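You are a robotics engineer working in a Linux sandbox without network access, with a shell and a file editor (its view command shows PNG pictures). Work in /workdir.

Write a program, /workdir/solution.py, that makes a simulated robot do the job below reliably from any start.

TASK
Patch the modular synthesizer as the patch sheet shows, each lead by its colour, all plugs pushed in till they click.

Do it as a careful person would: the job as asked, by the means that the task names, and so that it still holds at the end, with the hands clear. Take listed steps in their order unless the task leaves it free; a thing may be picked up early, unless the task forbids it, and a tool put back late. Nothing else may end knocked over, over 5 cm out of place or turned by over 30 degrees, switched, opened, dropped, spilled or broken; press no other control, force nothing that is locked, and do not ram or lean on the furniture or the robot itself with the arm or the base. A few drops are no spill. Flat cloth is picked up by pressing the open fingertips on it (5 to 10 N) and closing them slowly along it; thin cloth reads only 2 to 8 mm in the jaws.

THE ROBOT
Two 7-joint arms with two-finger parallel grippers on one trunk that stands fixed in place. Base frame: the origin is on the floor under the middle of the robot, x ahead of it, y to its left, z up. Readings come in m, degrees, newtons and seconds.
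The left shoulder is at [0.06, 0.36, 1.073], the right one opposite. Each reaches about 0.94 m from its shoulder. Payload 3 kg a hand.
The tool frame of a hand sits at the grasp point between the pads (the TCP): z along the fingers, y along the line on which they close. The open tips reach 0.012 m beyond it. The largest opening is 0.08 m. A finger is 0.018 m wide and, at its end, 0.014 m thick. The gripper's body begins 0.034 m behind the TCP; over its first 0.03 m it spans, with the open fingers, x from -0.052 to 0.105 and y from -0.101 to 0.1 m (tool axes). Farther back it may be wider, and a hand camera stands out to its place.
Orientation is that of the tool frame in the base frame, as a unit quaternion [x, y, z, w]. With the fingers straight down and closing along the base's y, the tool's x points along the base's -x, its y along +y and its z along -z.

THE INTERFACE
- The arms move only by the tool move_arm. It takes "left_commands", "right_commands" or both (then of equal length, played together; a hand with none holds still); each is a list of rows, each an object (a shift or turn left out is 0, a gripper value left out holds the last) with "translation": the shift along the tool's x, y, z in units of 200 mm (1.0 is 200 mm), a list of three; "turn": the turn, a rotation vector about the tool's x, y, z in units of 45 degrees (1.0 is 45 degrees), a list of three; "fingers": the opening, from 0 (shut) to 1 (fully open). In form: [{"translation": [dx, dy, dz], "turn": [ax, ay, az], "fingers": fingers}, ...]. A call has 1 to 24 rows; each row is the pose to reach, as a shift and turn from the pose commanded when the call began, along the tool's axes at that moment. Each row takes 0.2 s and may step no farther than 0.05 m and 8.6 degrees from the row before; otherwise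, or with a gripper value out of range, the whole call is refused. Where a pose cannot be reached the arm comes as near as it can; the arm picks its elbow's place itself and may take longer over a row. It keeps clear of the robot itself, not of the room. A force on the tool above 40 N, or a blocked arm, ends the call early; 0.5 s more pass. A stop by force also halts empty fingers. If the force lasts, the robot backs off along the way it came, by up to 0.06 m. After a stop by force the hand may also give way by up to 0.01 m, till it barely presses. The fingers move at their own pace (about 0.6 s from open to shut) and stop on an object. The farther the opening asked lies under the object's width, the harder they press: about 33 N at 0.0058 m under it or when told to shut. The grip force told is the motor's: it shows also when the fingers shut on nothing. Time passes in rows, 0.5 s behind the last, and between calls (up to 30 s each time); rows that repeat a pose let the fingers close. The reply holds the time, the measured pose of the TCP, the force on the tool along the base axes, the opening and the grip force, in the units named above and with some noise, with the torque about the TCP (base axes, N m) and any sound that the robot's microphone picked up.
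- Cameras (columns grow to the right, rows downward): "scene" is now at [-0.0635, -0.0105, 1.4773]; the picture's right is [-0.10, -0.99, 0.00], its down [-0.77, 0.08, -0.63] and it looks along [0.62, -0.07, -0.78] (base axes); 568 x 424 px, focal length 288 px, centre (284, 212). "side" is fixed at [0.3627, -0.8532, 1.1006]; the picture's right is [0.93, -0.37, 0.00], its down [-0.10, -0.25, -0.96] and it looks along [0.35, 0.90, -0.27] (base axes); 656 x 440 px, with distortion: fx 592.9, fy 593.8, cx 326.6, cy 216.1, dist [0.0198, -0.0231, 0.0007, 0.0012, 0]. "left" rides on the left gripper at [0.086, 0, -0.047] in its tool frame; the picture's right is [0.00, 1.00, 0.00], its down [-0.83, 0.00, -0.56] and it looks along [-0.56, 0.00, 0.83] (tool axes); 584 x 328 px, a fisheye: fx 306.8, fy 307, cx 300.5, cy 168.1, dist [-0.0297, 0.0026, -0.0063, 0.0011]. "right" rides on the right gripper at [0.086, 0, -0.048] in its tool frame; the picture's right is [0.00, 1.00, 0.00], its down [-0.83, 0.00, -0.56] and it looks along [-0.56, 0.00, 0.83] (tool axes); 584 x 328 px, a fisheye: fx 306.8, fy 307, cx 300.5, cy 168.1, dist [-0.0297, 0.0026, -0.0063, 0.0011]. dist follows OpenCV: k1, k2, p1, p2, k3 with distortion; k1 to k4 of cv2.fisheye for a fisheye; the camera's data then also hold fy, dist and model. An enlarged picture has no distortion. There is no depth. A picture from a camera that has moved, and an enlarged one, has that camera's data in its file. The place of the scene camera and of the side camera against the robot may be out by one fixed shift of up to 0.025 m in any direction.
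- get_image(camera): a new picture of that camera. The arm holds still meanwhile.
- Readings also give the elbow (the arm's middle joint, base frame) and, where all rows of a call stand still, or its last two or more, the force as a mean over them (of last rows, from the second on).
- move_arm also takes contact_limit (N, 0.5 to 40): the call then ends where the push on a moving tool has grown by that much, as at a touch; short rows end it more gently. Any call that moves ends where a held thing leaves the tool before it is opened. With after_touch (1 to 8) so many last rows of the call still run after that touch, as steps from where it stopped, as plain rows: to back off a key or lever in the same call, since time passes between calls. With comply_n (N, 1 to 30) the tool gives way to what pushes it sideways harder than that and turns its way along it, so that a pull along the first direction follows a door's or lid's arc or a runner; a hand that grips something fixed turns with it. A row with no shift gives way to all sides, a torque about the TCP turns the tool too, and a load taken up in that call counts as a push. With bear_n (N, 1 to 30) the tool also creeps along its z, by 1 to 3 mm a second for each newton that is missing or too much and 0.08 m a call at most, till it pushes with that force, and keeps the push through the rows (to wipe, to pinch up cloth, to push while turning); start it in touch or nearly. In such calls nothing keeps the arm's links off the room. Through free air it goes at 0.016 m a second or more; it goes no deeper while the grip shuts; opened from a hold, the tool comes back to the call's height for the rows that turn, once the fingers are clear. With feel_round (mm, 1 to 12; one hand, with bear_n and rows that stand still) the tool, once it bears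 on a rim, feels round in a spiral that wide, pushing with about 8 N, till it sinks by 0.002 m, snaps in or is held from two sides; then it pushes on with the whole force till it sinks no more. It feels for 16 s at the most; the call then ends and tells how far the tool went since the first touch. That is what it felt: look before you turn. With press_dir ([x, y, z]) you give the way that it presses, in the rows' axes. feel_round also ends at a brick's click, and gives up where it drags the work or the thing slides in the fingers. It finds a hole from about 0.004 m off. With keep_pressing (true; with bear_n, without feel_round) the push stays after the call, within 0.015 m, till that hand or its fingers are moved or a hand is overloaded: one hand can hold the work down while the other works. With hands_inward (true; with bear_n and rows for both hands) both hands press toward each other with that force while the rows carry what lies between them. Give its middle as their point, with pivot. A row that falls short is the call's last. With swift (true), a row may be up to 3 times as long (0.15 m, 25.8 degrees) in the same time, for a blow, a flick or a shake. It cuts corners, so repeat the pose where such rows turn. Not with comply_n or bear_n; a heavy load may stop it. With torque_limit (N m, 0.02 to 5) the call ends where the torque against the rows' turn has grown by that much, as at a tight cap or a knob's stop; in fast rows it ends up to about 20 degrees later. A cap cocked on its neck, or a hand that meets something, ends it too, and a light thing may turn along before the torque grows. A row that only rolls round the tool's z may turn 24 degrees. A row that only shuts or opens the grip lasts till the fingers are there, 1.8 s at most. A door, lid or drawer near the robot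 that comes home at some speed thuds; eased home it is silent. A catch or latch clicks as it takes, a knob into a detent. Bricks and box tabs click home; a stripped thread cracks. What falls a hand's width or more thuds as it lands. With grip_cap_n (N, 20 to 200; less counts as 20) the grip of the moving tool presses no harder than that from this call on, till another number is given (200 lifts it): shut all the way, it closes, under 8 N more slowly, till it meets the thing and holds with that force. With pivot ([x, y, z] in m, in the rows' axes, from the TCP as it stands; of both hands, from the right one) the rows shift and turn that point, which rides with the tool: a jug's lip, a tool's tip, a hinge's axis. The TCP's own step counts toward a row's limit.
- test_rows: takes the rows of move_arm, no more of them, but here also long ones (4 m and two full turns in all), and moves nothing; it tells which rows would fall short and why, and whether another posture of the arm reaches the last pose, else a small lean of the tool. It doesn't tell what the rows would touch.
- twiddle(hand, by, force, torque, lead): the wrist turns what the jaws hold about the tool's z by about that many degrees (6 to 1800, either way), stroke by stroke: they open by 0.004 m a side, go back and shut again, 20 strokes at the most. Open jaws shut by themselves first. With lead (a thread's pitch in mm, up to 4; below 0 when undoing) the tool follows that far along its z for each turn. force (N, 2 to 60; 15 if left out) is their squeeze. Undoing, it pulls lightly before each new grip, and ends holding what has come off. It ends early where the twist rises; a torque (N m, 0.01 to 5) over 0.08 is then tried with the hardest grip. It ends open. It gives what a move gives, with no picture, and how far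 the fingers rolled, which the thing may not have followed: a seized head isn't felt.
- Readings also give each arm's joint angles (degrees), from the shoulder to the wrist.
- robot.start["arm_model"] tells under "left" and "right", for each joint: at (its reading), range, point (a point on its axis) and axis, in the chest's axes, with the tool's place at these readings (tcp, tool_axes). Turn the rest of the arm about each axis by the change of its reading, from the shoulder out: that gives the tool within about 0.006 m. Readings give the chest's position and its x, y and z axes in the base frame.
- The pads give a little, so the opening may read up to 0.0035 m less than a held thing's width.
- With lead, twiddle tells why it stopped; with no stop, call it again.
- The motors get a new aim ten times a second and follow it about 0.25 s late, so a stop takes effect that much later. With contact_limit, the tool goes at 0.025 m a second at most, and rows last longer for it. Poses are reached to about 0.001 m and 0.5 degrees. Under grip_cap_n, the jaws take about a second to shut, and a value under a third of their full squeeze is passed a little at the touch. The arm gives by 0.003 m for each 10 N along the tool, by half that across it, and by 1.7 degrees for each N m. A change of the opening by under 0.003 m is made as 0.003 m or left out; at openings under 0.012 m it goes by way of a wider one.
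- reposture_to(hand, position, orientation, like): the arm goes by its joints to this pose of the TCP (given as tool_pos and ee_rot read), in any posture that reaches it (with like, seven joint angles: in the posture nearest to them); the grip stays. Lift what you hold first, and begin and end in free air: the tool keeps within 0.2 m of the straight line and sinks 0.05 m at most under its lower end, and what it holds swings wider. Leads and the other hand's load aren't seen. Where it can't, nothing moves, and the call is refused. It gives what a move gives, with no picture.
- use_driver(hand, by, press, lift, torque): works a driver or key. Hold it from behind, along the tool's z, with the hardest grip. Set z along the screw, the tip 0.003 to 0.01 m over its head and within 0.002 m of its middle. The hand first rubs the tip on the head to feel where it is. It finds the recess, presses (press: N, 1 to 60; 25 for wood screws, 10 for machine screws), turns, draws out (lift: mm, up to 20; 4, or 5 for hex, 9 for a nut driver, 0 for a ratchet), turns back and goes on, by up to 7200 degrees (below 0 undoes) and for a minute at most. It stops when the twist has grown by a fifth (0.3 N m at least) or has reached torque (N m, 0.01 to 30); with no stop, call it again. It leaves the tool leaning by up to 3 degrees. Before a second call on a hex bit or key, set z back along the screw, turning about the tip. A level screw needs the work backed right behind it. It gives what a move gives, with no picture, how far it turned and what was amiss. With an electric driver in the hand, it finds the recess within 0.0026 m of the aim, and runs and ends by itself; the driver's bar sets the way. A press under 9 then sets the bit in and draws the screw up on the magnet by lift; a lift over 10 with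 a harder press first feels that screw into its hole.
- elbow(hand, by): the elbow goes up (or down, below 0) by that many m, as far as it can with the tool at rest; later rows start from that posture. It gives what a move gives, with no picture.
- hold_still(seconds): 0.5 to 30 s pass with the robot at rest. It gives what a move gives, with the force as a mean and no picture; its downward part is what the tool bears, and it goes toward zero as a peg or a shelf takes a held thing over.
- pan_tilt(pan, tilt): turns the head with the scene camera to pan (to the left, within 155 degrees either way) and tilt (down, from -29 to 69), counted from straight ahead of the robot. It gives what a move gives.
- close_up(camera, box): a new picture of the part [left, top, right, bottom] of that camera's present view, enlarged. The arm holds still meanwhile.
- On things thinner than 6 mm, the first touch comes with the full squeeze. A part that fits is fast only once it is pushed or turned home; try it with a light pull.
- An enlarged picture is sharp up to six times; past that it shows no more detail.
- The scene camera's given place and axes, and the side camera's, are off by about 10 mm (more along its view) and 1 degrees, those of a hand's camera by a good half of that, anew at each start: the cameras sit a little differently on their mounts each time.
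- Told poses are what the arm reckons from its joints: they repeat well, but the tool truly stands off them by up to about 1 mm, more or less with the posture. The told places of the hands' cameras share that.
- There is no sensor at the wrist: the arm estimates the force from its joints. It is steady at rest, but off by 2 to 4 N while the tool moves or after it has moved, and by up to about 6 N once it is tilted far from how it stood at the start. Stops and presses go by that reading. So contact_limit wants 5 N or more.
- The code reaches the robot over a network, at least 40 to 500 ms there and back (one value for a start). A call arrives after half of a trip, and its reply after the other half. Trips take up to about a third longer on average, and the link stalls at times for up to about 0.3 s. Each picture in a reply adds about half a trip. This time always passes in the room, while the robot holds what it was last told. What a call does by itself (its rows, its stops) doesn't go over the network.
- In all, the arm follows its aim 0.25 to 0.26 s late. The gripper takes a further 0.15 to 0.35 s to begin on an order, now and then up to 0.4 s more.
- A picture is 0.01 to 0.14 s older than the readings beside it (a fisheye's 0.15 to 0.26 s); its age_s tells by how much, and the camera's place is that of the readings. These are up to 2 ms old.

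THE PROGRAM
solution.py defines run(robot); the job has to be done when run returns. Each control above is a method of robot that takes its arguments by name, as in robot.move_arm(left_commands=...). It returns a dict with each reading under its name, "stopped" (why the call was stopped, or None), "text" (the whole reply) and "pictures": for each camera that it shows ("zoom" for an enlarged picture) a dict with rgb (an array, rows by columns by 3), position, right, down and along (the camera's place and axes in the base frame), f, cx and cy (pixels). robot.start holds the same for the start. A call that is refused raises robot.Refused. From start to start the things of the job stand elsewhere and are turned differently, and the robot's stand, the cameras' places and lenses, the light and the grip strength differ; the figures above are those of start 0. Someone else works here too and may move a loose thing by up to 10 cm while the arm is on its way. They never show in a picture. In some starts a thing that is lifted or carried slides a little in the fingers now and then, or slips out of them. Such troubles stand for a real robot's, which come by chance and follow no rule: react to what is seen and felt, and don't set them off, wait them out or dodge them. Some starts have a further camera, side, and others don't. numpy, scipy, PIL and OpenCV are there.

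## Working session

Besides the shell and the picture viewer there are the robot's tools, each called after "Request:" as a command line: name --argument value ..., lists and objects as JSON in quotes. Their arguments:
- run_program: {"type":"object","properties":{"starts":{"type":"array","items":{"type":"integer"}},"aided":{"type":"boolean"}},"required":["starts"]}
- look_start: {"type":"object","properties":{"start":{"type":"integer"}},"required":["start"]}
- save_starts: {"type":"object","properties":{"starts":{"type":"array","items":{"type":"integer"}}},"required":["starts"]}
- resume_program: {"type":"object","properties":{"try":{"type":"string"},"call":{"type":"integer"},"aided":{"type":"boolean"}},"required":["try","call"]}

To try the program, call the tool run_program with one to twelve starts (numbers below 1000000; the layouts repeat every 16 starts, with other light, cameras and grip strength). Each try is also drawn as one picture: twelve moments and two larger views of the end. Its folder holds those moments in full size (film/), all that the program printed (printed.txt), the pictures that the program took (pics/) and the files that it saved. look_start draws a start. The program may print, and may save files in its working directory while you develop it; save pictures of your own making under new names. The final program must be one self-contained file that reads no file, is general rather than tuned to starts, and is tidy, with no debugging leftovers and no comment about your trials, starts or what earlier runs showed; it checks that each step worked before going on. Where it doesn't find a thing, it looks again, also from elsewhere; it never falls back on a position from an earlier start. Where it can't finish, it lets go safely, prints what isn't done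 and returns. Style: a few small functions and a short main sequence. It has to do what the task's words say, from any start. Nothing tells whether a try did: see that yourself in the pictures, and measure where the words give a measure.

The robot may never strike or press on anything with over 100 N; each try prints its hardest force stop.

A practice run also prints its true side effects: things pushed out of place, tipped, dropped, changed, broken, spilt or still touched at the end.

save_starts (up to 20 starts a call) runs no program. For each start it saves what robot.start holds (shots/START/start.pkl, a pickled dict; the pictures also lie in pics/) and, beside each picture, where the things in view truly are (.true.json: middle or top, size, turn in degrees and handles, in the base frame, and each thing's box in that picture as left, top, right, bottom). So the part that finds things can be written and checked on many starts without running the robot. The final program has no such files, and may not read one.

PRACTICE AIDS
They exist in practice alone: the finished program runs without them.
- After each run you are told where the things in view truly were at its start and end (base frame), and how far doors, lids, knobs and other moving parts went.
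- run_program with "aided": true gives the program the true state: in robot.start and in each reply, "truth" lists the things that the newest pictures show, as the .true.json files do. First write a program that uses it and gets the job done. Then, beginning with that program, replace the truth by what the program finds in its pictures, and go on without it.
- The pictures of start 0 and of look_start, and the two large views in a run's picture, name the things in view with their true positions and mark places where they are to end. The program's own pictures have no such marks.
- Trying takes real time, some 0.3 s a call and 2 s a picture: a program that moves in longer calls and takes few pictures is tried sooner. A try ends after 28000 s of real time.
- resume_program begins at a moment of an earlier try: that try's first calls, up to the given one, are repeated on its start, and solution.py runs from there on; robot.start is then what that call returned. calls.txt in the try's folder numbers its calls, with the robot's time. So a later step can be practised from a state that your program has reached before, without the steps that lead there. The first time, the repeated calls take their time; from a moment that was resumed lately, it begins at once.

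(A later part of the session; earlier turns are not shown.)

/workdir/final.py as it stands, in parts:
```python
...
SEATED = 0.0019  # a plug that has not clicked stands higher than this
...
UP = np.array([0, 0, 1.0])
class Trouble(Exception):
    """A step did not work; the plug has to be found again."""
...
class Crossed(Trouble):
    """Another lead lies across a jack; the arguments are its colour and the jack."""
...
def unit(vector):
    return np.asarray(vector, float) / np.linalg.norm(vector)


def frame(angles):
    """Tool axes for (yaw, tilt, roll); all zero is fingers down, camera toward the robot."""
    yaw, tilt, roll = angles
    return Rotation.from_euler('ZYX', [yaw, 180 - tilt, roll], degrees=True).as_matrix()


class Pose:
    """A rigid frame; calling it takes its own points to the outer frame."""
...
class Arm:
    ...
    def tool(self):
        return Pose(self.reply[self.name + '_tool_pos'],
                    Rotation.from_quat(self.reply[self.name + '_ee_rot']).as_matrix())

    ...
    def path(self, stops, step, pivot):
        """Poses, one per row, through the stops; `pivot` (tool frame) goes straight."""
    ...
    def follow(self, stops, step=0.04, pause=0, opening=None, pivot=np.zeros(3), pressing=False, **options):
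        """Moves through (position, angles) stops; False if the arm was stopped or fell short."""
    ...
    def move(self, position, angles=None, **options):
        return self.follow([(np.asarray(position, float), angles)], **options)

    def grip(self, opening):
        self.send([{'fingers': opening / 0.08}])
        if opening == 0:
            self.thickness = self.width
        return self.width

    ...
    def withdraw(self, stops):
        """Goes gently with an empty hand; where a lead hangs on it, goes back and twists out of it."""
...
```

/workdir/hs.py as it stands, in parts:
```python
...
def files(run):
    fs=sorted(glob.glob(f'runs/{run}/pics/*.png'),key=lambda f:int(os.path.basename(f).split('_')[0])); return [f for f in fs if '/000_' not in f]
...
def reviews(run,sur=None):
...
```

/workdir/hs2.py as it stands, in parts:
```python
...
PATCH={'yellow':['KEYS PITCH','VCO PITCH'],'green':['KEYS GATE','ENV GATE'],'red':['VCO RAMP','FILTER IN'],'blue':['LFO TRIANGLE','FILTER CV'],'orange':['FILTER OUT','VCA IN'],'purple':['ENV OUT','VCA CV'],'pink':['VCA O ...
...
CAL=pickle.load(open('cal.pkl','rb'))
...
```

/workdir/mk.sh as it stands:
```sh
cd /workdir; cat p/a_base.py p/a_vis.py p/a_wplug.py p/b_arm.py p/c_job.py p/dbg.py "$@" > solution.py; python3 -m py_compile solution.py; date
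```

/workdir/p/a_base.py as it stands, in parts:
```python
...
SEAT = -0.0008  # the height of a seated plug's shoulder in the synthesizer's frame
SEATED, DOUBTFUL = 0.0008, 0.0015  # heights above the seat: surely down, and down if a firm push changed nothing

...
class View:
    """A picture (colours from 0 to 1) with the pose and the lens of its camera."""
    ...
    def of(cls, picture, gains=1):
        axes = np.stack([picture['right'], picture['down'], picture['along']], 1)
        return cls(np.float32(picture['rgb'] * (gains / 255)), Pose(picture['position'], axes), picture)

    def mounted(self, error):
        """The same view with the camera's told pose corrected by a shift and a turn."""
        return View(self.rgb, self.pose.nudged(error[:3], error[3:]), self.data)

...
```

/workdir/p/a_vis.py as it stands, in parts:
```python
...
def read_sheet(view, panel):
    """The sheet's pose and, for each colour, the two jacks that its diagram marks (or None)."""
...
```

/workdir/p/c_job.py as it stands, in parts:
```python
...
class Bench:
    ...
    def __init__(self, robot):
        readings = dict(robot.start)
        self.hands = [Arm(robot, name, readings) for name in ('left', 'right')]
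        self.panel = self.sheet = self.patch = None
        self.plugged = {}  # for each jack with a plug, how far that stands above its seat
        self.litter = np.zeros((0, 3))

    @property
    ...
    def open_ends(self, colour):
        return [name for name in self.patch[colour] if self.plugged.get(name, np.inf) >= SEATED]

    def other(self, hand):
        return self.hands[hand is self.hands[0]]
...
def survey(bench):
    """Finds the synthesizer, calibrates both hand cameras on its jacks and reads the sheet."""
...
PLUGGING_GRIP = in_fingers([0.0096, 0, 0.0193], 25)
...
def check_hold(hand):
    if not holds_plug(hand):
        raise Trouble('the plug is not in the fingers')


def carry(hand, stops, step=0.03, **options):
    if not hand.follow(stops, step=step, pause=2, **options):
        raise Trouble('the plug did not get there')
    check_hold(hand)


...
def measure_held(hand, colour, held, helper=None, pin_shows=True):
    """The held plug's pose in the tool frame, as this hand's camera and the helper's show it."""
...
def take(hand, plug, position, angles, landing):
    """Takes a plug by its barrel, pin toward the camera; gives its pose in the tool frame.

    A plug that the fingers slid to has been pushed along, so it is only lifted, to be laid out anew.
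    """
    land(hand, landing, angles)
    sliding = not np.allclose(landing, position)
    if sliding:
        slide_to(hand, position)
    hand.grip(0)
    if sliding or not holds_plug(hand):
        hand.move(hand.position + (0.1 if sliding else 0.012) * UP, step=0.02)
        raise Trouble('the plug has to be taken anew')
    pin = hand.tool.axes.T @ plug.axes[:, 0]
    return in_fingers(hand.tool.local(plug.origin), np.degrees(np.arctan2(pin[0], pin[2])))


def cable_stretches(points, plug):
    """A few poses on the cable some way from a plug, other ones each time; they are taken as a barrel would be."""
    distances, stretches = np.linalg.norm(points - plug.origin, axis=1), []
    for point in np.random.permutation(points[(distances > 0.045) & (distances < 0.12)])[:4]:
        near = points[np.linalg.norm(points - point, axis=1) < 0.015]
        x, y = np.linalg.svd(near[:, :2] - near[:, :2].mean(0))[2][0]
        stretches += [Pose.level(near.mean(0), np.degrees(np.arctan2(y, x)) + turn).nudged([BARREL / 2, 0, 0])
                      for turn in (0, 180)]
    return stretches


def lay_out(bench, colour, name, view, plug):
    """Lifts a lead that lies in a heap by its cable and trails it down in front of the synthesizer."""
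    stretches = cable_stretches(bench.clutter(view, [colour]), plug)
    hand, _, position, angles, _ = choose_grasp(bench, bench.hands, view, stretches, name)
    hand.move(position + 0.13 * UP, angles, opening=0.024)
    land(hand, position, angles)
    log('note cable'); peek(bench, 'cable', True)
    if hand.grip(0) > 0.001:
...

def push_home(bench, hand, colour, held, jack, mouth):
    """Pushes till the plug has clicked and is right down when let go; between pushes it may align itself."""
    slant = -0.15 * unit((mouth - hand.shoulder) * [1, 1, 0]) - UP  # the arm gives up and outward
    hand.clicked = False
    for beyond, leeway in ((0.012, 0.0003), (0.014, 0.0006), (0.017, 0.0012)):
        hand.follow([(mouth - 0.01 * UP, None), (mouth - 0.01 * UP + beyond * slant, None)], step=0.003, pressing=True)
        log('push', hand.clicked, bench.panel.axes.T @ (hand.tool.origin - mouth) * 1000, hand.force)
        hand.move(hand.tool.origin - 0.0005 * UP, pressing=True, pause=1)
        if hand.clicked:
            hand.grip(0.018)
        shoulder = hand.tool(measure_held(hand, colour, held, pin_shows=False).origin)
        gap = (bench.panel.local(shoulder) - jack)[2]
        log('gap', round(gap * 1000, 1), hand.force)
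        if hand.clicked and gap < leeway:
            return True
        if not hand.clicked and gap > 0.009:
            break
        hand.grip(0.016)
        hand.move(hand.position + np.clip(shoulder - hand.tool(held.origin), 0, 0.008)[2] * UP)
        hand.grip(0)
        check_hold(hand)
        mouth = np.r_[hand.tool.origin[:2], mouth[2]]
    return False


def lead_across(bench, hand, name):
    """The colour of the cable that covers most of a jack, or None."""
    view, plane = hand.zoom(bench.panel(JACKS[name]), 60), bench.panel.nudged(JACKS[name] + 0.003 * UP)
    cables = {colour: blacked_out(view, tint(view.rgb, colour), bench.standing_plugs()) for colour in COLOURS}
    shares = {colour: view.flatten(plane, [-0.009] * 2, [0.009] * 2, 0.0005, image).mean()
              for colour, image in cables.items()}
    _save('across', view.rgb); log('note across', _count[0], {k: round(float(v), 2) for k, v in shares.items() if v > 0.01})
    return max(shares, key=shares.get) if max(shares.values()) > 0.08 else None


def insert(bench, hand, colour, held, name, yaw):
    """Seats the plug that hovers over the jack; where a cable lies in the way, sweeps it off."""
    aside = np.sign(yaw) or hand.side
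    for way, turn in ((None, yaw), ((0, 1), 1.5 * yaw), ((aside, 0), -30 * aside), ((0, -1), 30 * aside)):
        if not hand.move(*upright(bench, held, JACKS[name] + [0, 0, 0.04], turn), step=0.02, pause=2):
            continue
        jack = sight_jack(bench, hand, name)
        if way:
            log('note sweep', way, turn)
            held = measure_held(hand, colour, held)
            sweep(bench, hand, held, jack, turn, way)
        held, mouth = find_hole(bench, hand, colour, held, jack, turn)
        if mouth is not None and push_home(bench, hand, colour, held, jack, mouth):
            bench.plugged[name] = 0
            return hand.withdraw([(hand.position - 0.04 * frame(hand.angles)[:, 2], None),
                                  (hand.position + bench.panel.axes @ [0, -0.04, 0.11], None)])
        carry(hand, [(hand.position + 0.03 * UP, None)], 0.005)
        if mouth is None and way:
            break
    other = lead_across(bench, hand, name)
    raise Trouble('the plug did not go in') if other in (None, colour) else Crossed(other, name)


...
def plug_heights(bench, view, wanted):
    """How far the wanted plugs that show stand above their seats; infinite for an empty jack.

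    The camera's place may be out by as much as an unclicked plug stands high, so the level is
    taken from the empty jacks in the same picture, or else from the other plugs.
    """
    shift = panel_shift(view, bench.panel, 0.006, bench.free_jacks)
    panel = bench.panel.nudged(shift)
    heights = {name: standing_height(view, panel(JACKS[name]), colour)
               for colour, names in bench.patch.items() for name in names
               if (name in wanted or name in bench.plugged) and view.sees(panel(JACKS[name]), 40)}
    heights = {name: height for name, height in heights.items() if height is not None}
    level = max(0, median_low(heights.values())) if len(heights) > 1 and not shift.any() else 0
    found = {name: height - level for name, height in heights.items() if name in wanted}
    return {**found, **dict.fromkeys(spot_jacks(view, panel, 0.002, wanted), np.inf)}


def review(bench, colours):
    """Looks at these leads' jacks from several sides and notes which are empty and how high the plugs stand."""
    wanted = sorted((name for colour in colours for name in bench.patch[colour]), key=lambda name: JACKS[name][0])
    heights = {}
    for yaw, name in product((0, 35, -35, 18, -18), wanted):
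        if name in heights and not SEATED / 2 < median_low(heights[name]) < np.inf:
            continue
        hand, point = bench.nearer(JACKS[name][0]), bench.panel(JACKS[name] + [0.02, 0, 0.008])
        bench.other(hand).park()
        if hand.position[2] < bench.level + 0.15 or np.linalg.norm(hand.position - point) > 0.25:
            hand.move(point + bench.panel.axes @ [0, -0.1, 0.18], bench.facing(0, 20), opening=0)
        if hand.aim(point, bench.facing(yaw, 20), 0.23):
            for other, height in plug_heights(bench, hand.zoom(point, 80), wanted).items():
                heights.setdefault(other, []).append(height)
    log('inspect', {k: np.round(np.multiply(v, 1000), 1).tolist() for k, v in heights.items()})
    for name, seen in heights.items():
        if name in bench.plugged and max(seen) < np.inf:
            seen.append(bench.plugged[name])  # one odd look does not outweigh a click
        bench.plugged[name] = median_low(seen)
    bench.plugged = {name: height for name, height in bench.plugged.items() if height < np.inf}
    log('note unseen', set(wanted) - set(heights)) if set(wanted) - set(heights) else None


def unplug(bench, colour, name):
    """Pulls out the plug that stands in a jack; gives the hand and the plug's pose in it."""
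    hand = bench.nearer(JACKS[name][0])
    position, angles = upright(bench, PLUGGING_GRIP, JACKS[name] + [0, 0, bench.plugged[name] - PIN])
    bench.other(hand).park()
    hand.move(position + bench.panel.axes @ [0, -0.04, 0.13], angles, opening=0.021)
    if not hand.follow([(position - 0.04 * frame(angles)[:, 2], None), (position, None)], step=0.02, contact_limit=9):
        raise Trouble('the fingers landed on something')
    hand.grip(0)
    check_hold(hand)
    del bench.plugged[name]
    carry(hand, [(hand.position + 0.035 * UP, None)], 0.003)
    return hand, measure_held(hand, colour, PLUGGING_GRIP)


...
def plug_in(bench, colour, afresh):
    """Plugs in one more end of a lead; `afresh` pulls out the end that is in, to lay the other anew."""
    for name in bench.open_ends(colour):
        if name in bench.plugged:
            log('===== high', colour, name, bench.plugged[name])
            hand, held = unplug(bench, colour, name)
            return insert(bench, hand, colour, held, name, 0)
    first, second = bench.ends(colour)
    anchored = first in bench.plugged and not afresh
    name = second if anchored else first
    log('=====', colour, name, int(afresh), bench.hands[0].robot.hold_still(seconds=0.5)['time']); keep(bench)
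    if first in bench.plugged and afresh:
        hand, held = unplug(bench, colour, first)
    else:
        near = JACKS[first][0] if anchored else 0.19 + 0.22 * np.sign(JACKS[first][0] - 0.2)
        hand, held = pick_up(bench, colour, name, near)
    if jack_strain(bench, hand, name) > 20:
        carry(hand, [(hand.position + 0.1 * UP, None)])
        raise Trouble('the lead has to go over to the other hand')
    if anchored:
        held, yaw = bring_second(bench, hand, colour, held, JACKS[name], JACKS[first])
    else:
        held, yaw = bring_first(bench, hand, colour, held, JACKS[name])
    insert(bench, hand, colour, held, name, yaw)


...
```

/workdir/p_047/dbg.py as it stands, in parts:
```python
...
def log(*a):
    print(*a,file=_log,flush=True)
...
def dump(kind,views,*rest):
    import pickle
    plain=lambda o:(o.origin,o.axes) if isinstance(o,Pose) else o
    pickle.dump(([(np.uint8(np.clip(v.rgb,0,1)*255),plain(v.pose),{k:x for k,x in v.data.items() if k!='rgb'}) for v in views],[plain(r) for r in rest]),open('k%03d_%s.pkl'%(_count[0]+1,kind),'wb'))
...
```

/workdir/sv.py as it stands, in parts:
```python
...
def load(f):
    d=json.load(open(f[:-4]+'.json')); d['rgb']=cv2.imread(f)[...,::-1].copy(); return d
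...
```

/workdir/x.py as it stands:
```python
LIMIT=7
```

```bash
cd /workdir && python3 - <<'E'
s=open('p/c_job.py').read()
def rep(a,b,n=1):
    global s
    assert s.count(a)==n,(a,s.count(a))
    s=s.replace(a,b)
rep("""        self.litter = np.zeros((0, 3))
""","""        self.pressed = set()  # jacks whose plug seemed to stand high and was pushed once more
        self.litter = np.zeros((0, 3))
""")
rep("""        return [name for name in self.patch[colour] if self.plugged.get(name, np.inf) >= SEATED]
""","""        return [name for name in self.patch[colour]
                if self.plugged.get(name, np.inf) >= (DOUBTFUL if name in self.pressed else SEATED)]
""")
rep('''def push_home(bench, hand, colour, held, jack, mouth):
    """Pushes till the plug has clicked and is right down when let go; between pushes it may align itself."""
    slant = -0.15 * unit((mouth - hand.shoulder) * [1, 1, 0]) - UP  # the arm gives up and outward
    hand.clicked = False
    for beyond, leeway in ((0.012, 0.0003), (0.014, 0.0006), (0.017, 0.0012)):
        hand.follow([(mouth - 0.01 * UP, None), (mouth - 0.01 * UP + beyond * slant, None)], step=0.003, pressing=True)
        log('push', hand.clicked, bench.panel.axes.T @ (hand.tool.origin - mouth) * 1000, hand.force)
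        hand.move(hand.tool.origin - 0.0005 * UP, pressing=True, pause=1)
''','''def push_down(hand, start, depth):
    """Aims that far below a place, so that the arm's own give makes the force; then eases off."""
    slant = -0.15 * unit((start - hand.shoulder) * [1, 1, 0]) - UP  # the arm gives up and outward
    hand.follow([(start, None), (start + depth * slant, None)], step=0.003, pressing=True)
    log('push', hand.clicked, (hand.tool.origin - start) * 1000, hand.force)
    hand.move(hand.tool.origin - 0.0005 * UP, pressing=True, pause=1)


def leave_plug(bench, hand, name):
    """Notes that a plug is down and takes the opened fingers away from it."""
    bench.plugged[name] = 0
    hand.withdraw([(hand.position - 0.04 * frame(hand.angles)[:, 2], None),
                   (hand.position + bench.panel.axes @ [0, -0.04, 0.11], None)])


def push_home(bench, hand, colour, held, jack, mouth):
    """Pushes till the plug has clicked and is right down when let go; between pushes it may align itself."""
    hand.clicked = False
    for depth, leeway in ((0.012, 0.0003), (0.014, 0.0006), (0.017, 0.0012)):
        push_down(hand, mouth - 0.01 * UP, depth)
''')
rep('''            bench.plugged[name] = 0
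            return hand.withdraw([(hand.position - 0.04 * frame(hand.angles)[:, 2], None),
                                  (hand.position + bench.panel.axes @ [0, -0.04, 0.11], None)])
''','''            return leave_plug(bench, hand, name)
''')
rep('''def lead_across(bench, hand, name):
    """The colour of the cable that covers most of a jack, or None."""
''','''def check_uncovered(bench, hand, own, name):
    """Makes sure that no other lead lies across a jack."""
''')
rep('''    return max(shares, key=shares.get) if max(shares.values()) > 0.08 else None
''','''    other = max(shares, key=shares.get)
    if other != own and shares[other] > 0.08:
        raise Crossed(other, name)
''')
rep('''    other = lead_across(bench, hand, name)
    raise Trouble('the plug did not go in') if other in (None, colour) else Crossed(other, name)
''','''    check_uncovered(bench, hand, colour, name)
    raise Trouble('the plug did not go in')
''')
rep('''    taken from the empty jacks in the same picture, or else from the other plugs.
''','''    taken from the empty jacks and the other plugs in the same picture.
''')
rep('''    level = max(0, median_low(heights.values())) if len(heights) > 1 and not shift.any() else 0
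    found = {name: height - level for name, height in heights.items() if name in wanted}
''','''    by_jacks = [0] if shift.any() or len(heights) < 2 else []
    found = {name: heights[name] - np.median([heights[other] for other in heights if other != name] + by_jacks)
             for name in wanted if name in heights}
''')
rep('''        if name in bench.plugged and max(seen) < np.inf:
            seen.append(bench.plugged[name])  # one odd look does not outweigh a click
''','''        if name in bench.pressed and name in bench.plugged and max(seen) < np.inf:
            seen.append(bench.plugged[name])  # one odd look does not outweigh a second push
''')
rep('''def unplug(bench, colour, name):
    """Pulls out the plug that stands in a jack; gives the hand and the plug's pose in it."""
''','''def grip_standing(bench, name):
    """Takes hold of the plug that stands in a jack; gives the hand."""
''')
rep('''    hand.grip(0)
    check_hold(hand)
    del bench.plugged[name]
    carry(hand, [(hand.position + 0.035 * UP, None)], 0.003)
    return hand, measure_held(hand, colour, PLUGGING_GRIP)
''','''    hand.grip(0)
    check_hold(hand)
    return hand


def unplug(bench, colour, name):
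    """Pulls out the plug that stands in a jack; gives the hand and the plug's pose in it."""
    hand = grip_standing(bench, name)
    del bench.plugged[name]
    carry(hand, [(hand.position + 0.035 * UP, None)], 0.003)
    return hand, measure_held(hand, colour, PLUGGING_GRIP)


def reseat(bench, colour, name):
    """Pushes a plug that stands high once more; if that has been tried, pulls it out and plugs it in anew."""
    log('===== high', colour, name, bench.plugged[name])
    if name in bench.pressed:
        hand, held = unplug(bench, colour, name)
        check_uncovered(bench, hand, colour, name)
        return insert(bench, hand, colour, held, name, 0)
    bench.pressed.add(name)
    hand = grip_standing(bench, name)
    push_down(hand, hand.position, bench.plugged[name] + 0.008)
    hand.grip(0.018)
    leave_plug(bench, hand, name)
''')
rep('''            log('===== high', colour, name, bench.plugged[name])
            hand, held = unplug(bench, colour, name)
            return insert(bench, hand, colour, held, name, 0)
''','''            return reseat(bench, colour, name)
''')
open('p/c_job.py','w').write(s)
E
cp final.py final_047.py; python3 fin.py; python3 -m py_compile final.py; nproc
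cat > hs7.py <<'E'
# new plug_heights on the recorded views of the last review of each run
import sys,glob,os,pickle,types,numpy as np,sv,hs
from multiprocessing import Pool
from hs2 import PATCH,col,CAL
S=sv.S
def one(run):
    store,m,p,gains=CAL[run]; panel=S.Pose(*p); out=[]
    bench=types.SimpleNamespace(panel=panel,patch=PATCH,plugged=dict.fromkeys(col,0),free_jacks=[n for n in S.JACKS if n not in col])
    V=[(int(os.path.basename(f)[:-9]),v) for f,v in hs.reviews(run,(gains,m,panel,PATCH,0,0)) if abs(v.data['f']-1050)<60]
    last=[V[-1]]
    for k,v in V[-2::-1]:
        if last[-1][0]-k>5: break
        last.append((k,v))
    H={n:[] for n in col}
    for k,v in last[::-1]:
        for n,h in S.plug_heights(bench,v,list(col)).items(): H[n].append(round(float(h)*1000,1))
    return run,len(last),H
if __name__=='__main__':
    with Pool(2) as P: R=P.map(one,[r for r in CAL if r[:3] in sys.argv[1:]],1)
    pickle.dump(R,open('hs7.pkl','wb'))
    for run,n,H in R: print(run,n,{k:h for k,h in H.items() if not h or max(h)>=0.7})
    a=np.concatenate([h for _,_,H in R for h in H.values()]); print(len(a),np.percentile(a,[0,1,10,50,90,97,99]))
E
time python3 hs7.py 047 042 043
```

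```text
2
042_start140 12 {}
042_start141 11 {'ENV GATE': [0.6, 0.7, -0.1]}
042_start142 11 {'FILTER CV': [0.6, -0.1, 0.8, 0.8, 0.7]}
042_start143 15 {'VCO RAMP': [0.8, 0.7], 'FILTER OUT': [0.9, 0.3, 0.0, -0.2]}
042_start144 2 {'VCO PITCH': [], 'LFO TRIANGLE': [], 'VCA OUT': [], 'MAIN IN': []}
042_start145 11 {'ENV GATE': [0.7, 0.7, 0.1], 'ENV OUT': []}
042_start146 5 {'VCO PITCH': [], 'LFO TRIANGLE': [], 'VCA OUT': [], 'MAIN IN': [0.7]}
042_start147 5 {'VCO PITCH': [], 'LFO TRIANGLE': [], 'FILTER OUT': [1.1, 1.1]}
042_start148 12 {'ENV GATE': [0.7, 0.7, 0.3]}
042_start149 1 {'KEYS PITCH': [], 'VCO PITCH': [], 'KEYS GATE': [], 'VCO RAMP': [], 'FILTER IN': [], 'LFO TRIANGLE': [], 'FILTER CV': [], 'VCA OUT': [], 'MAIN IN': []}
042_start150 7 {'VCO RAMP': [], 'LFO TRIANGLE': [], 'FILTER CV': [], 'FILTER OUT': [], 'ENV OUT': []}
042_start153 2 {'VCO PITCH': [], 'KEYS GATE': [], 'ENV GATE': [], 'VCO RAMP': [], 'LFO TRIANGLE': [], 'VCA OUT': [], 'MAIN IN': []}
043_start151 6 {'VCO PITCH': [], 'ENV GATE': [0.7, 0.8, 0.1], 'LFO TRIANGLE': []}
043_start152 27 {'FILTER IN': [0.2, 1.0], 'MAIN IN': [0.6, 0.8, -0.1, 0.2, 1.0, 0.6, 0.9, -0.1, 0.2, 0.7, 0.1, 0.4, 0.9, 0.8]}
043_start154 1 {'KEYS PITCH': [], 'VCO PITCH': [], 'KEYS GATE': [], 'ENV GATE': [], 'VCO RAMP': [], 'FILTER IN': [], 'LFO TRIANGLE': [], 'FILTER CV': [], 'FILTER OUT': [], 'ENV OUT': []}
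043_start155 11 {'ENV GATE': [-0.3, 0.9, 0.1], 'VCO RAMP': [0.7, 0.7, 1.0]}
043_start5003 9 {'LFO TRIANGLE': []}
043_start5015 11 {'ENV GATE': [0.9, 0.9, 0.1], 'VCO RAMP': [0.9], 'FILTER OUT': [1.1, 0.0]}
043_start5016 15 {'ENV GATE': [1.1, 0.8, 0.2]}
043_start5018 14 {'ENV GATE': [1.1, 0.7, 0.1], 'VCO RAMP': [0.5, 0.6, 0.6, 0.8, 0.6], 'FILTER OUT': [0.5, -0.3, 1.0, 0.9, -0.6, -0.3, -0.0]}
043_start5027 1 {'KEYS PITCH': [], 'VCO PITCH': [], 'KEYS GATE': [], 'ENV GATE': [], 'VCO RAMP': [], 'FILTER IN': [], 'LFO TRIANGLE': [], 'FILTER CV': [], 'FILTER OUT': [], 'ENV OUT': []}
043_start5030 20 {'KEYS GATE': [0.2, 0.4, 0.0, 0.4, 0.8], 'ENV GATE': [-0.2, -0.5, 1.0], 'FILTER OUT': [0.5, 0.7, -0.5, -0.2]}
043_start5036 8 {'VCO PITCH': [], 'ENV GATE': [0.8, 0.3, 0.1], 'LFO TRIANGLE': []}
043_start5041 2 {'VCO PITCH': [], 'KEYS GATE': [], 'VCO RAMP': [], 'LFO TRIANGLE': [], 'VCA OUT': [], 'MAIN IN': []}
047_start147 11 {'ENV GATE': [0.6, 0.7, 0.2]}
047_start152 2 {'KEYS PITCH': [], 'VCO PITCH': [], 'KEYS GATE': [], 'VCO RAMP': [], 'FILTER IN': [], 'LFO TRIANGLE': [], 'FILTER CV': [], 'FILTER OUT': [], 'VCA IN': [], 'ENV OUT': []}
047_start6000 10 {'VCO RAMP': [0.8, 0.5], 'FILTER OUT': [0.7, 0.3, 0.2]}
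047_start6002 25 {'KEYS GATE': [1.2, 0.6, 0.9], 'ENV GATE': [-2.1, -1.2, 0.5, -1.2, 0.9, -2.2, -0.4, -2.3, 0.5, -1.2, -0.5], 'FILTER OUT': [2.1, 2.2, 2.2, 2.6, 2.9, 2.2, 2.2, 2.3, 2.3, 2.2, 2.3], 'VCA CV': [-0.6, 0.1, 0.4, -0.8, -0.8, -1.0, 1.0, -0.1, 0.6, -0.1]}
047_start6005 17 {'FILTER OUT': [-0.6, 1.2, -0.1, 0.9], 'ENV OUT': [1.0, 0.6], 'VCA OUT': [1.2, 0.5, 0.1], 'MAIN IN': [0.5, 0.1, 0.7]}
047_start6006 20 {'FILTER CV': [-0.6, 0.8, -1.0, 0.0, -0.2], 'FILTER OUT': [0.0, 1.0, 0.6, 0.6, -0.1], 'ENV OUT': [0.6, 0.0, -0.2, -0.1, 0.7, -0.4], 'VCA CV': [0.9, 0.3, 0.3]}
047_start6008 7 {'VCO PITCH': [], 'KEYS GATE': [], 'VCO RAMP': [], 'LFO TRIANGLE': [], 'MAIN IN': [0.4, 0.2, 0.2, 0.3, 0.7]}
047_start6009 1 {'KEYS PITCH': [], 'VCO PITCH': [], 'KEYS GATE': [], 'VCO RAMP': [], 'LFO TRIANGLE': [], 'FILTER CV': [], 'VCA OUT': [], 'MAIN IN': []}
047_start6011 6 {'LFO TRIANGLE': []}
047_start6013 2 {'VCO PITCH': [], 'VCO RAMP': [], 'LFO TRIANGLE': [], 'VCA CV': [0.7], 'VCA OUT': [], 'MAIN IN': []}
047_start6014 3 {'KEYS PITCH': [], 'VCO PITCH': [], 'KEYS GATE': [], 'VCO RAMP': [], 'LFO TRIANGLE': [], 'VCA IN': [], 'VCA CV': [], 'VCA OUT': [], 'MAIN IN': []}
047_start6015 2 {'VCO PITCH': [], 'ENV GATE': [], 'LFO TRIANGLE': [], 'FILTER OUT': []}
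958 [-2.9   -1.3   -0.5    0.     0.6    0.9    2.143]
real	3m2.077s
user	5m31.430s
sys	0m23.676s
```

```bash
cd /workdir && sed -i 's/SEATED, DOUBTFUL = 0.0008, 0.0015/SEATED, DOUBTFUL = 0.0009, 0.0015/' p/a_base.py && python3 fin.py && cat > mkres.py <<'E'
# x.py for resuming a run with all plugs in
import sys,numpy as np,sv,hs
S=sv.S; run=sys.argv[1]; fs=hs.files(run)
gains,mounts,panel,patch,counts,errors=hs.survey(fs)
sheet,_=S.read_sheet(S.View.of(sv.load(fs[4]),gains[0]).mounted(mounts[0]),panel)
P=lambda p:(p.origin.tolist(),p.axes.tolist())
R=dict(panel=P(panel),sheet=P(sheet),patch=patch,seated={n:0 for c in patch for n in patch[c]},hands=[(m.tolist(),np.ravel(g).tolist(),[]) for m,g in zip(mounts,gains)])
open('x.py','w').write('RESUME=%r\n'%R+'''
def truth(bench,tag):
    r=bench.hands[0].robot.get_image(camera='scene')
    log('truth',tag,[(t['name'][:16],round((t.get('middle') or t.get('top'))[2]*1000,1)) for t in r.get('truth',[]) if 'plug' in t.get('name','')])
_reseat=reseat
def reseat(bench,colour,name):
    truth(bench,'before'); _reseat(bench,colour,name); truth(bench,'after')
_patch_all=patch_all
def patch_all(bench,faults):
    review(bench,bench.patch); _patch_all(bench,faults)
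''')
E
python3 mkres.py 047_start6002 && sh mk.sh x.py
```

```text
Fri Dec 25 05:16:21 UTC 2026
```

Request:
resume_program --try "047_start6002" --call 1375 --aided true

```text
start 6002: the program crashed; ended at 2430 s after 48 calls; force stops 0; side effects: none; picture: runs/048_start6002/film.png
truly, at the start (base frame, m): yellow patch lead middle [0.635, 0.443, 0.743]; yellow plug middle [0.674, 0.356, 0.745], turned -95.0 degrees; yellow plug middle [0.631, 0.347, 0.745], turned -129.0 degrees; green patch lead middle [0.749, -0.244, 0.743]; green plug middle [0.739, -0.148, 0.745], turned 33.0 degrees; green plug middle [0.783, -0.154, 0.745], turned 133.0 degrees; red patch lead middle [0.758, 0.528, 0.743]; red plug middle [0.799, 0.442, 0.745], turned -128.0 degrees; red plug middle [0.756, 0.432, 0.745], turned -128.0 degrees; blue patch lead middle [0.668, 0.532, 0.743]; blue plug middle [0.691, 0.439, 0.745], turned -139.0 degrees; blue plug middle [0.646, 0.439, 0.746], turned 90.0 degrees; orange patch lead middle [0.678, -0.24, 0.743]; orange plug middle [0.632, -0.155, 0.745], turned 155.0 degrees; orange plug middle [0.674, -0.144, 0.745], turned 55.0 degrees; purple patch lead middle [0.629, 0.175, 0.743]
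truly, at the end (base frame, m): yellow patch lead middle [0.766, 0.258, 0.844]; yellow plug middle [0.786, 0.191, 0.804], turned -163.0 degrees; yellow plug middle [0.79, 0.275, 0.804], turned 26.0 degrees; green patch lead middle [0.767, 0.11, 0.828]; green plug middle [0.744, 0.066, 0.804], turned 86.0 degrees; green plug middle [0.75, 0.193, 0.805], turned 161.0 degrees; red patch lead middle [0.83, 0.183, 0.819]; red plug middle [0.784, 0.148, 0.804], turned 30.0 degrees; red plug middle [0.788, 0.239, 0.804], turned -21.0 degrees; blue patch lead middle [0.783, 0.225, 0.843]; blue plug middle [0.756, 0.325, 0.804], turned -28.0 degrees; blue plug middle [0.748, 0.15, 0.804], turned 51.0 degrees; orange patch lead middle [0.765, 0.04, 0.837]; orange plug middle [0.782, 0.112, 0.806], turned -55.0 degrees; orange plug middle [0.778, 0.016, 0.804], turned -35.0 degrees; purple patch lead middle [0.8, 0.025, 0.826]
Traceback (most recent call last):
  File "solution.py", line 1407, in run
    patch_all(bench, faults)
    ~~~~~~~~~^^^^^^^^^^^^^^^
  File "solution.py", line 1495, in patch_all
    review(bench,bench.patch); _patch_all(bench,faults)
                               ~~~~~~~~~~^^^^^^^^^^^^^^
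  File "solution.py", line 1388, in patch_all
    patch_lead(bench, colour, faults)
    ~~~~~~~~~~^^^^^^^^^^^^^^^^^^^^^^^
  File "solution.py", line 1362, in patch_lead
    plug_in(bench, colour, isinstance(last, OutOfReach))
    ~~~~~~~^^^^^^^^^^^^^^^^^^^^^^^^^^^^^^^^^^^^^^^^^^^^^
  File "solution.py", line 1335, in plug_in
    return reseat(bench, colour, name)
  File "solution.py", line 1492, in reseat
    truth(bench,'before'); _reseat(bench,colour,name); truth(bench,'after')
    ~~~~~^^^^^^^^^^^^^^^^
  File "solution.py", line 1489, in truth
    log('truth',tag,[(t['name'][:16],round((t.get('middle') or t.get('top'))[2]*1000,1)) for t in r.get('truth',[]) if 'plug' in t.get('name','')])
                                           ~~~~~~~~~~~~~~~~~~~~~~~~~~~~~~~~~^^^
TypeError: 'NoneType' object is not subscriptable
```

```bash
cd /workdir && f=$(ls shots/*/pics/*scene.true.json | head -1); python3 -c "
import json,sys
d=json.load(open('$f')); d=d if isinstance(d,list) else list(d.values())[0]
print([t for t in d if 'plug' in str(t)][:2])"; grep -E '^(inspect|=====|note)' runs/048_start6002/log.txt
```

```text
inspect {'LFO TRIANGLE': [-0.4], 'VCO PITCH': [0.3, -0.3, 0.0], 'VCO RAMP': [-0.1, -0.3, 0.1, 0.1], 'KEYS GATE': [1.3, 1.1, 0.5, 1.0, 1.2, 1.0, 1.0, 1.0], 'FILTER CV': [-1.1, -1.2, -0.8, -0.5, -0.5, -0.6, -0.2, -0.9, -1.2], 'FILTER IN': [-0.5, -1.3, 0.3, 0.5, 0.5, 0.3, -1.0, -0.1], 'FILTER OUT': [2.0, 2.0, 2.3, 2.2, 2.2, 2.7], 'ENV GATE': [-0.7, -0.3, -1.2, 0.7, -1.2, 0.9], 'VCA CV': [0.3, -0.5, 0.1], 'VCA OUT': [-0.0, -0.3], 'MAIN IN': [0.5, 0.3, 0.2], 'KEYS PITCH': [-0.5, -0.2, -0.8, -0.1], 'ENV OUT': [-1.0, 0.0, -0.3, -0.9], 'VCA IN': [-0.2]}Traceback (most recent call last):
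  File "<string>", line 4, in <module>
    print([t for t in d if 'plug' in str(t)][:2])
                      ^
TypeError: 'float' object is not iterable
```

```bash
cd /workdir && f=$(ls shots/*/pics/*scene.true.json | head -1); python3 -c "
import json,sys
d=json.load(open('$f')); print(str(d)[:900])"
sed -i "s/(t\['name'\]\[:16\],round((t.get('middle') or t.get('top'))\[2\]\*1000,1))/{k:v for k,v in t.items() if k not in ('box','size','handles')}/" mkres.py; grep -n "log('truth'" mkres.py; python3 mkres.py 047_start6002 && sh mk.sh x.py
```

```text
{'time_s': 0.0, 'things': [{'name': 'yellow patch lead', 'centre': [0.679, 0.228, 0.743], 'corners': [[0.666, 0.155, 0.745], [0.718, 0.269, 0.742], [0.689, 0.287, 0.742], [0.627, 0.175, 0.745]], 'top_z': 0.745, 'box': [181, 181, 218, 199]}, {'name': 'yellow plug', 'centre': [0.656, 0.135, 0.745], 'size': [0.011, 0.011, 0.048], 'yaw': -68.0, 'tilt': 90, 'foot_top_z': [0.74, 0.751], 'box': [218, 189, 231, 194]}, {'name': 'yellow plug', 'centre': [0.617, 0.155, 0.745], 'size': [0.011, 0.011, 0.048], 'yaw': -167.0, 'tilt': 90, 'foot_top_z': [0.74, 0.751], 'box': [212, 197, 224, 203]}, {'name': 'green patch lead', 'centre': [0.573, -0.277, 0.743], 'corners': [[0.565, -0.336, 0.742], [0.623, -0.222, 0.745], [0.584, -0.203, 0.745], [0.535, -0.324, 0.742]], 'top_z': 0.745, 'box': [324, 192, 365, 212]}, {'name': 'green plug', 'centre': [0.593, -0.183, 0.745], 'size': [0.011, 0.011, 0.048], 'yaw':
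11:    log('truth',tag,[{k:v for k,v in t.items() if k not in ('box','size','handles')} for t in r.get('truth',[]) if 'plug' in t.get('name','')])
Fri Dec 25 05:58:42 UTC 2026
```

Request:
resume_program --try "047_start6002" --call 1375 --aided true

```text
start 6002: the program ran to its end; ended at 2537 s after 111 calls; force stops 0; side effects: none; picture: runs/049_start6002/film.png
truly, at the start (base frame, m): yellow patch lead middle [0.635, 0.443, 0.743]; yellow plug middle [0.674, 0.356, 0.745], turned -95.0 degrees; yellow plug middle [0.631, 0.347, 0.745], turned -129.0 degrees; green patch lead middle [0.749, -0.244, 0.743]; green plug middle [0.739, -0.148, 0.745], turned 33.0 degrees; green plug middle [0.783, -0.154, 0.745], turned 133.0 degrees; red patch lead middle [0.758, 0.528, 0.743]; red plug middle [0.799, 0.442, 0.745], turned -128.0 degrees; red plug middle [0.756, 0.432, 0.745], turned -128.0 degrees; blue patch lead middle [0.668, 0.532, 0.743]; blue plug middle [0.691, 0.439, 0.745], turned -139.0 degrees; blue plug middle [0.646, 0.439, 0.746], turned 90.0 degrees; orange patch lead middle [0.678, -0.24, 0.743]; orange plug middle [0.632, -0.155, 0.745], turned 155.0 degrees; orange plug middle [0.674, -0.144, 0.745], turned 55.0 degrees; purple patch lead middle [0.629, 0.175, 0.743]
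truly, at the end (base frame, m): yellow patch lead middle [0.766, 0.258, 0.844]; yellow plug middle [0.786, 0.191, 0.804], turned -162.0 degrees; yellow plug middle [0.79, 0.275, 0.804], turned 26.0 degrees; green patch lead middle [0.773, 0.107, 0.824]; green plug middle [0.744, 0.066, 0.804], turned 86.0 degrees; green plug middle [0.75, 0.193, 0.803], turned 170.0 degrees; red patch lead middle [0.83, 0.183, 0.819]; red plug middle [0.784, 0.148, 0.804], turned 30.0 degrees; red plug middle [0.788, 0.239, 0.804], turned -21.0 degrees; blue patch lead middle [0.782, 0.226, 0.837]; blue plug middle [0.756, 0.325, 0.804], turned -28.0 degrees; blue plug middle [0.748, 0.15, 0.804], turned 51.0 degrees; orange patch lead middle [0.765, 0.04, 0.836]; orange plug middle [0.782, 0.112, 0.803], turned -55.0 degrees; orange plug middle [0.778, 0.016, 0.804], turned -35.0 degrees; purple patch lead middle [0.8, 0.025, 0.826]
All plugs are in.
```

```bash
cd /workdir && grep -vE '^(truth|state|show)' runs/049_start6002/log.txt | grep -A9 -E '^===== high' | cut -c1-150; grep -E '^inspect' runs/049_start6002/log.txt | tail -3 | cut -c1-700
```

```text
===== high orange FILTER OUT 0.002304064519950355
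    ok  left t=2432.5 at [0.7418, 0.1142, 0.9485] F [-3.2, -1.8, 1.7] w 0.021 q [20, 29, 0, 104, -19, 24, 33] el [0.27, 0.28, 1.31]  [-2.0, 25.0, 0.0]
    ok  left t=2438.6 at [0.783, 0.1128, 0.818] F [-4.9, -0.9, 3.0] w 0.021 q [19, 49, -1, 91, -21, 17, 35] el [0.34, 0.27, 1.22]  [-2.0, 25.0, 0.0]
    ok  left t=2439.8 at [0.7826, 0.1132, 0.8181] F [-5.3, -2.0, 2.9] w 0.0118 q [19, 49, -1, 91, -21, 17, 35] el [0.34, 0.27, 1.22]  grip
    ok  left t=2441.5 at [0.7823, 0.1136, 0.816] F [-5.9, 0.8, 13.6] w 0.0118 q [19, 50, -1, 91, -21, 16, 36] el [0.34, 0.26, 1.22]  [-2.0, 25.0, 0.0]
push False [-0.5464  0.8016 -1.9499] [-5.9  0.8 13.6]
    ok  left t=2442.6 at [0.7824, 0.1135, 0.816] F [-3.5, -1.7, 2.8] w 0.0118 q [19, 50, -1, 91, -21, 17, 35] el [0.34, 0.26, 1.22]  [-2.0, 25.0, 0.0]
    ok  left t=2443.8 at [0.7823, 0.1136, 0.8156] F [-3.6, -1.4, 1.9] w 0.0178 q [19, 50, -1, 91, -21, 17, 35] el [0.34, 0.26, 1.22]  grip
    ok  left t=2449.2 at [0.7423, 0.1157, 0.925] F [-2.8, -2.4, 2.8] w 0.0178 q [19, 32, 0, 104, -20, 22, 34] el [0.28, 0.28, 1.3]  [-2.0, 25.0, 0.0]
    ok  left t=2450.9 at [0.6921, 0.0962, 0.9225] F [-2.6, -1.7, 1.8] w 0.0178 q [20, 27, 2, 110, -18, 25, 36] el [0.26, 0.28, 1.32]  [-2.0, 20.0, 0.0
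--
===== high green KEYS GATE 0.0010166666721566516
    ok  left t=2462.0 at [0.7105, 0.193, 0.9465] F [-2.3, -1.1, 2.5] w 0.0208 q [14, 22, 0, 117, -17, 17, 27] el [0.25, 0.31, 1.34]  [-2.0, 25.0, 0.0]
    ok  left t=2468.9 at [0.7502, 0.194, 0.8167] F [-2.6, -3.1, 2.7] w 0.0208 q [15, 42, -3, 106, -19, 8, 29] el [0.33, 0.29, 1.25]  [-2.0, 25.0, 0.0]
    ok  left t=2470.0 at [0.7501, 0.194, 0.8167] F [-3.0, -3.1, 2.8] w 0.0106 q [15, 42, -3, 106, -19, 8, 29] el [0.33, 0.29, 1.25]  grip
    ok  left t=2471.6 at [0.7496, 0.194, 0.8155] F [-4.8, -2.8, 15.1] w 0.0106 q [15, 42, -4, 106, -19, 7, 29] el [0.32, 0.29, 1.25]  [-2.0, 25.0, 0.0
push False [-0.4483  0.3282 -1.155 ] [-4.8 -2.8 15.1]
    ok  left t=2472.7 at [0.7497, 0.194, 0.8155] F [-2.7, -3.0, 5.4] w 0.0106 q [15, 42, -3, 106, -18, 8, 29] el [0.33, 0.29, 1.25]  [-2.0, 25.0, 0.0]
    ok  left t=2474.1 at [0.7492, 0.194, 0.8153] F [-3.1, -3.2, 2.8] w 0.0176 q [15, 42, -3, 106, -19, 8, 29] el [0.33, 0.29, 1.25]  grip
    ok  left t=2479.5 at [0.7097, 0.1963, 0.925] F [-2.2, -0.9, 0.5] w 0.0176 q [13, 24, 0, 118, -19, 15, 29] el [0.26, 0.31, 1.33]  [-2.0, 25.0, 0.0]
    ok  left t=2481.2 at [0.6586, 0.1775, 0.9226] F [-1.0, -0.7, 1.1] w 0.0176 q [14, 19, 2, 124, -17, 19, 30] el [0.23, 0.31, 1.35]  [-2.0, 20.0, 0.0
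inspect {'FILTER OUT': [-0.5], 'VCA IN': [-0.2]}
inspect {'KEYS GATE': [-0.8], 'ENV GATE': [-0.1]}
inspect {'LFO TRIANGLE': [-0.4], 'VCO PITCH': [0.3, 0.3], 'VCO RAMP': [0.1], 'KEYS PITCH': [-0.2, -0.2, 0.1], 'KEYS GATE': [-0.2], 'FILTER CV': [-0.2, -0.2, -0.1], 'FILTER OUT': [0.3, 0.2, -0.1], 'ENV GATE': [-0.1, -1.5, 0.3, 0.8, 0.1], 'VCA CV': [0.1, 1.5, -0.4, 0.2, -0.2, -0.3, -0.1], 'VCA OUT': [-0.0, 0.2], 'MAIN IN': [0.4], 'FILTER IN': [0.4], 'VCA IN': [-0.2, -0.2, -0.4, 0.0]}
```

```bash
cd /workdir && ls runs/049_start6002/*.jpg; sed -n 205,222p runs/042_start147/calls.txt; ls -d runs/04[4-6]*; tail -3 runs/042_start147/calls.txt
```

```text
runs/049_start6002/d001_snap.jpg
runs/049_start6002/d002_snap.jpg
205 398.9 s close_up
206 400.9 s move_arm
207 402.4 s move_arm
208 403.6 s move_arm
209 405.7 s move_arm
210 407.0 s move_arm
211 409.7 s move_arm
212 410.1 s close_up
213 416.1 s move_arm
214 417.8 s move_arm
215 418.2 s close_up
216 420.3 s move_arm
217 420.7 s close_up
218 423.2 s move_arm
219 423.5 s close_up
220 427.0 s move_arm
221 427.3 s close_up
222 430.4 s move_arm
runs/044_start149
runs/044_start152
runs/045_start147
runs/046_start147
724 1426.3 s move_arm
725 1427.6 s move_arm
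726 1429.8 s reposture_to
```

```bash
cd /workdir && head -1 x.py > res6002.txt && cat res6002.txt > x.py && cat >> x.py <<'E'
_patch_all=patch_all
def patch_all(bench,faults):
    for n in bench.plugged: bench.plugged[n]=0.001
    _patch_all(bench,faults)
    log('===== second level')
    for n in ('FILTER IN','VCA CV'): bench.plugged[n]=0.0016
    _patch_all(bench,faults)
E
sh mk.sh x.py
```

```text
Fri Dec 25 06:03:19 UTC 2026
```

Request:
resume_program --try "047_start6002" --call 1375

```text
start 6002: the program ran to its end; ended at 13205 s after 4812 calls; force stops 13, the hardest at 48 N; side effects: none; picture: runs/050_start6002/film.png
truly, at the start (base frame, m): yellow patch lead middle [0.635, 0.443, 0.743]; yellow plug middle [0.674, 0.356, 0.745], turned -95.0 degrees; yellow plug middle [0.631, 0.347, 0.745], turned -129.0 degrees; green patch lead middle [0.749, -0.244, 0.743]; green plug middle [0.739, -0.148, 0.745], turned 33.0 degrees; green plug middle [0.783, -0.154, 0.745], turned 133.0 degrees; red patch lead middle [0.758, 0.528, 0.743]; red plug middle [0.799, 0.442, 0.745], turned -128.0 degrees; red plug middle [0.756, 0.432, 0.745], turned -128.0 degrees; blue patch lead middle [0.668, 0.532, 0.743]; blue plug middle [0.691, 0.439, 0.745], turned -139.0 degrees; blue plug middle [0.646, 0.439, 0.746], turned 90.0 degrees; orange patch lead middle [0.678, -0.24, 0.743]; orange plug middle [0.632, -0.155, 0.745], turned 155.0 degrees; orange plug middle [0.674, -0.144, 0.745], turned 55.0 degrees; purple patch lead middle [0.629, 0.175, 0.743]
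truly, at the end (base frame, m): yellow patch lead middle [0.762, 0.279, 0.819]; yellow plug middle [0.76, 0.21, 0.804], turned -162.0 degrees; yellow plug middle [0.781, 0.291, 0.804], turned 14.0 degrees; green patch lead middle [0.731, 0.134, 0.815]; green plug middle [0.693, 0.096, 0.803], turned 77.0 degrees; green plug middle [0.725, 0.219, 0.804], turned 165.0 degrees; red patch lead middle [0.803, 0.198, 0.818]; red plug middle [0.749, 0.168, 0.804], turned 29.0 degrees; red plug middle [0.772, 0.256, 0.804], turned -13.0 degrees; blue patch lead middle [0.766, 0.25, 0.83]; blue plug middle [0.759, 0.347, 0.804], turned -44.0 degrees; blue plug middle [0.714, 0.178, 0.804], turned 55.0 degrees; orange patch lead middle [0.698, 0.057, 0.833]; orange plug middle [0.74, 0.134, 0.804], turned -46.0 degrees; orange plug middle [0.715, 0.041, 0.804], turned 4.0 degrees; purple patch lead middle [0.671, 0.046, 0.822]
Not done: pink to VCA OUT, pink to MAIN IN
```

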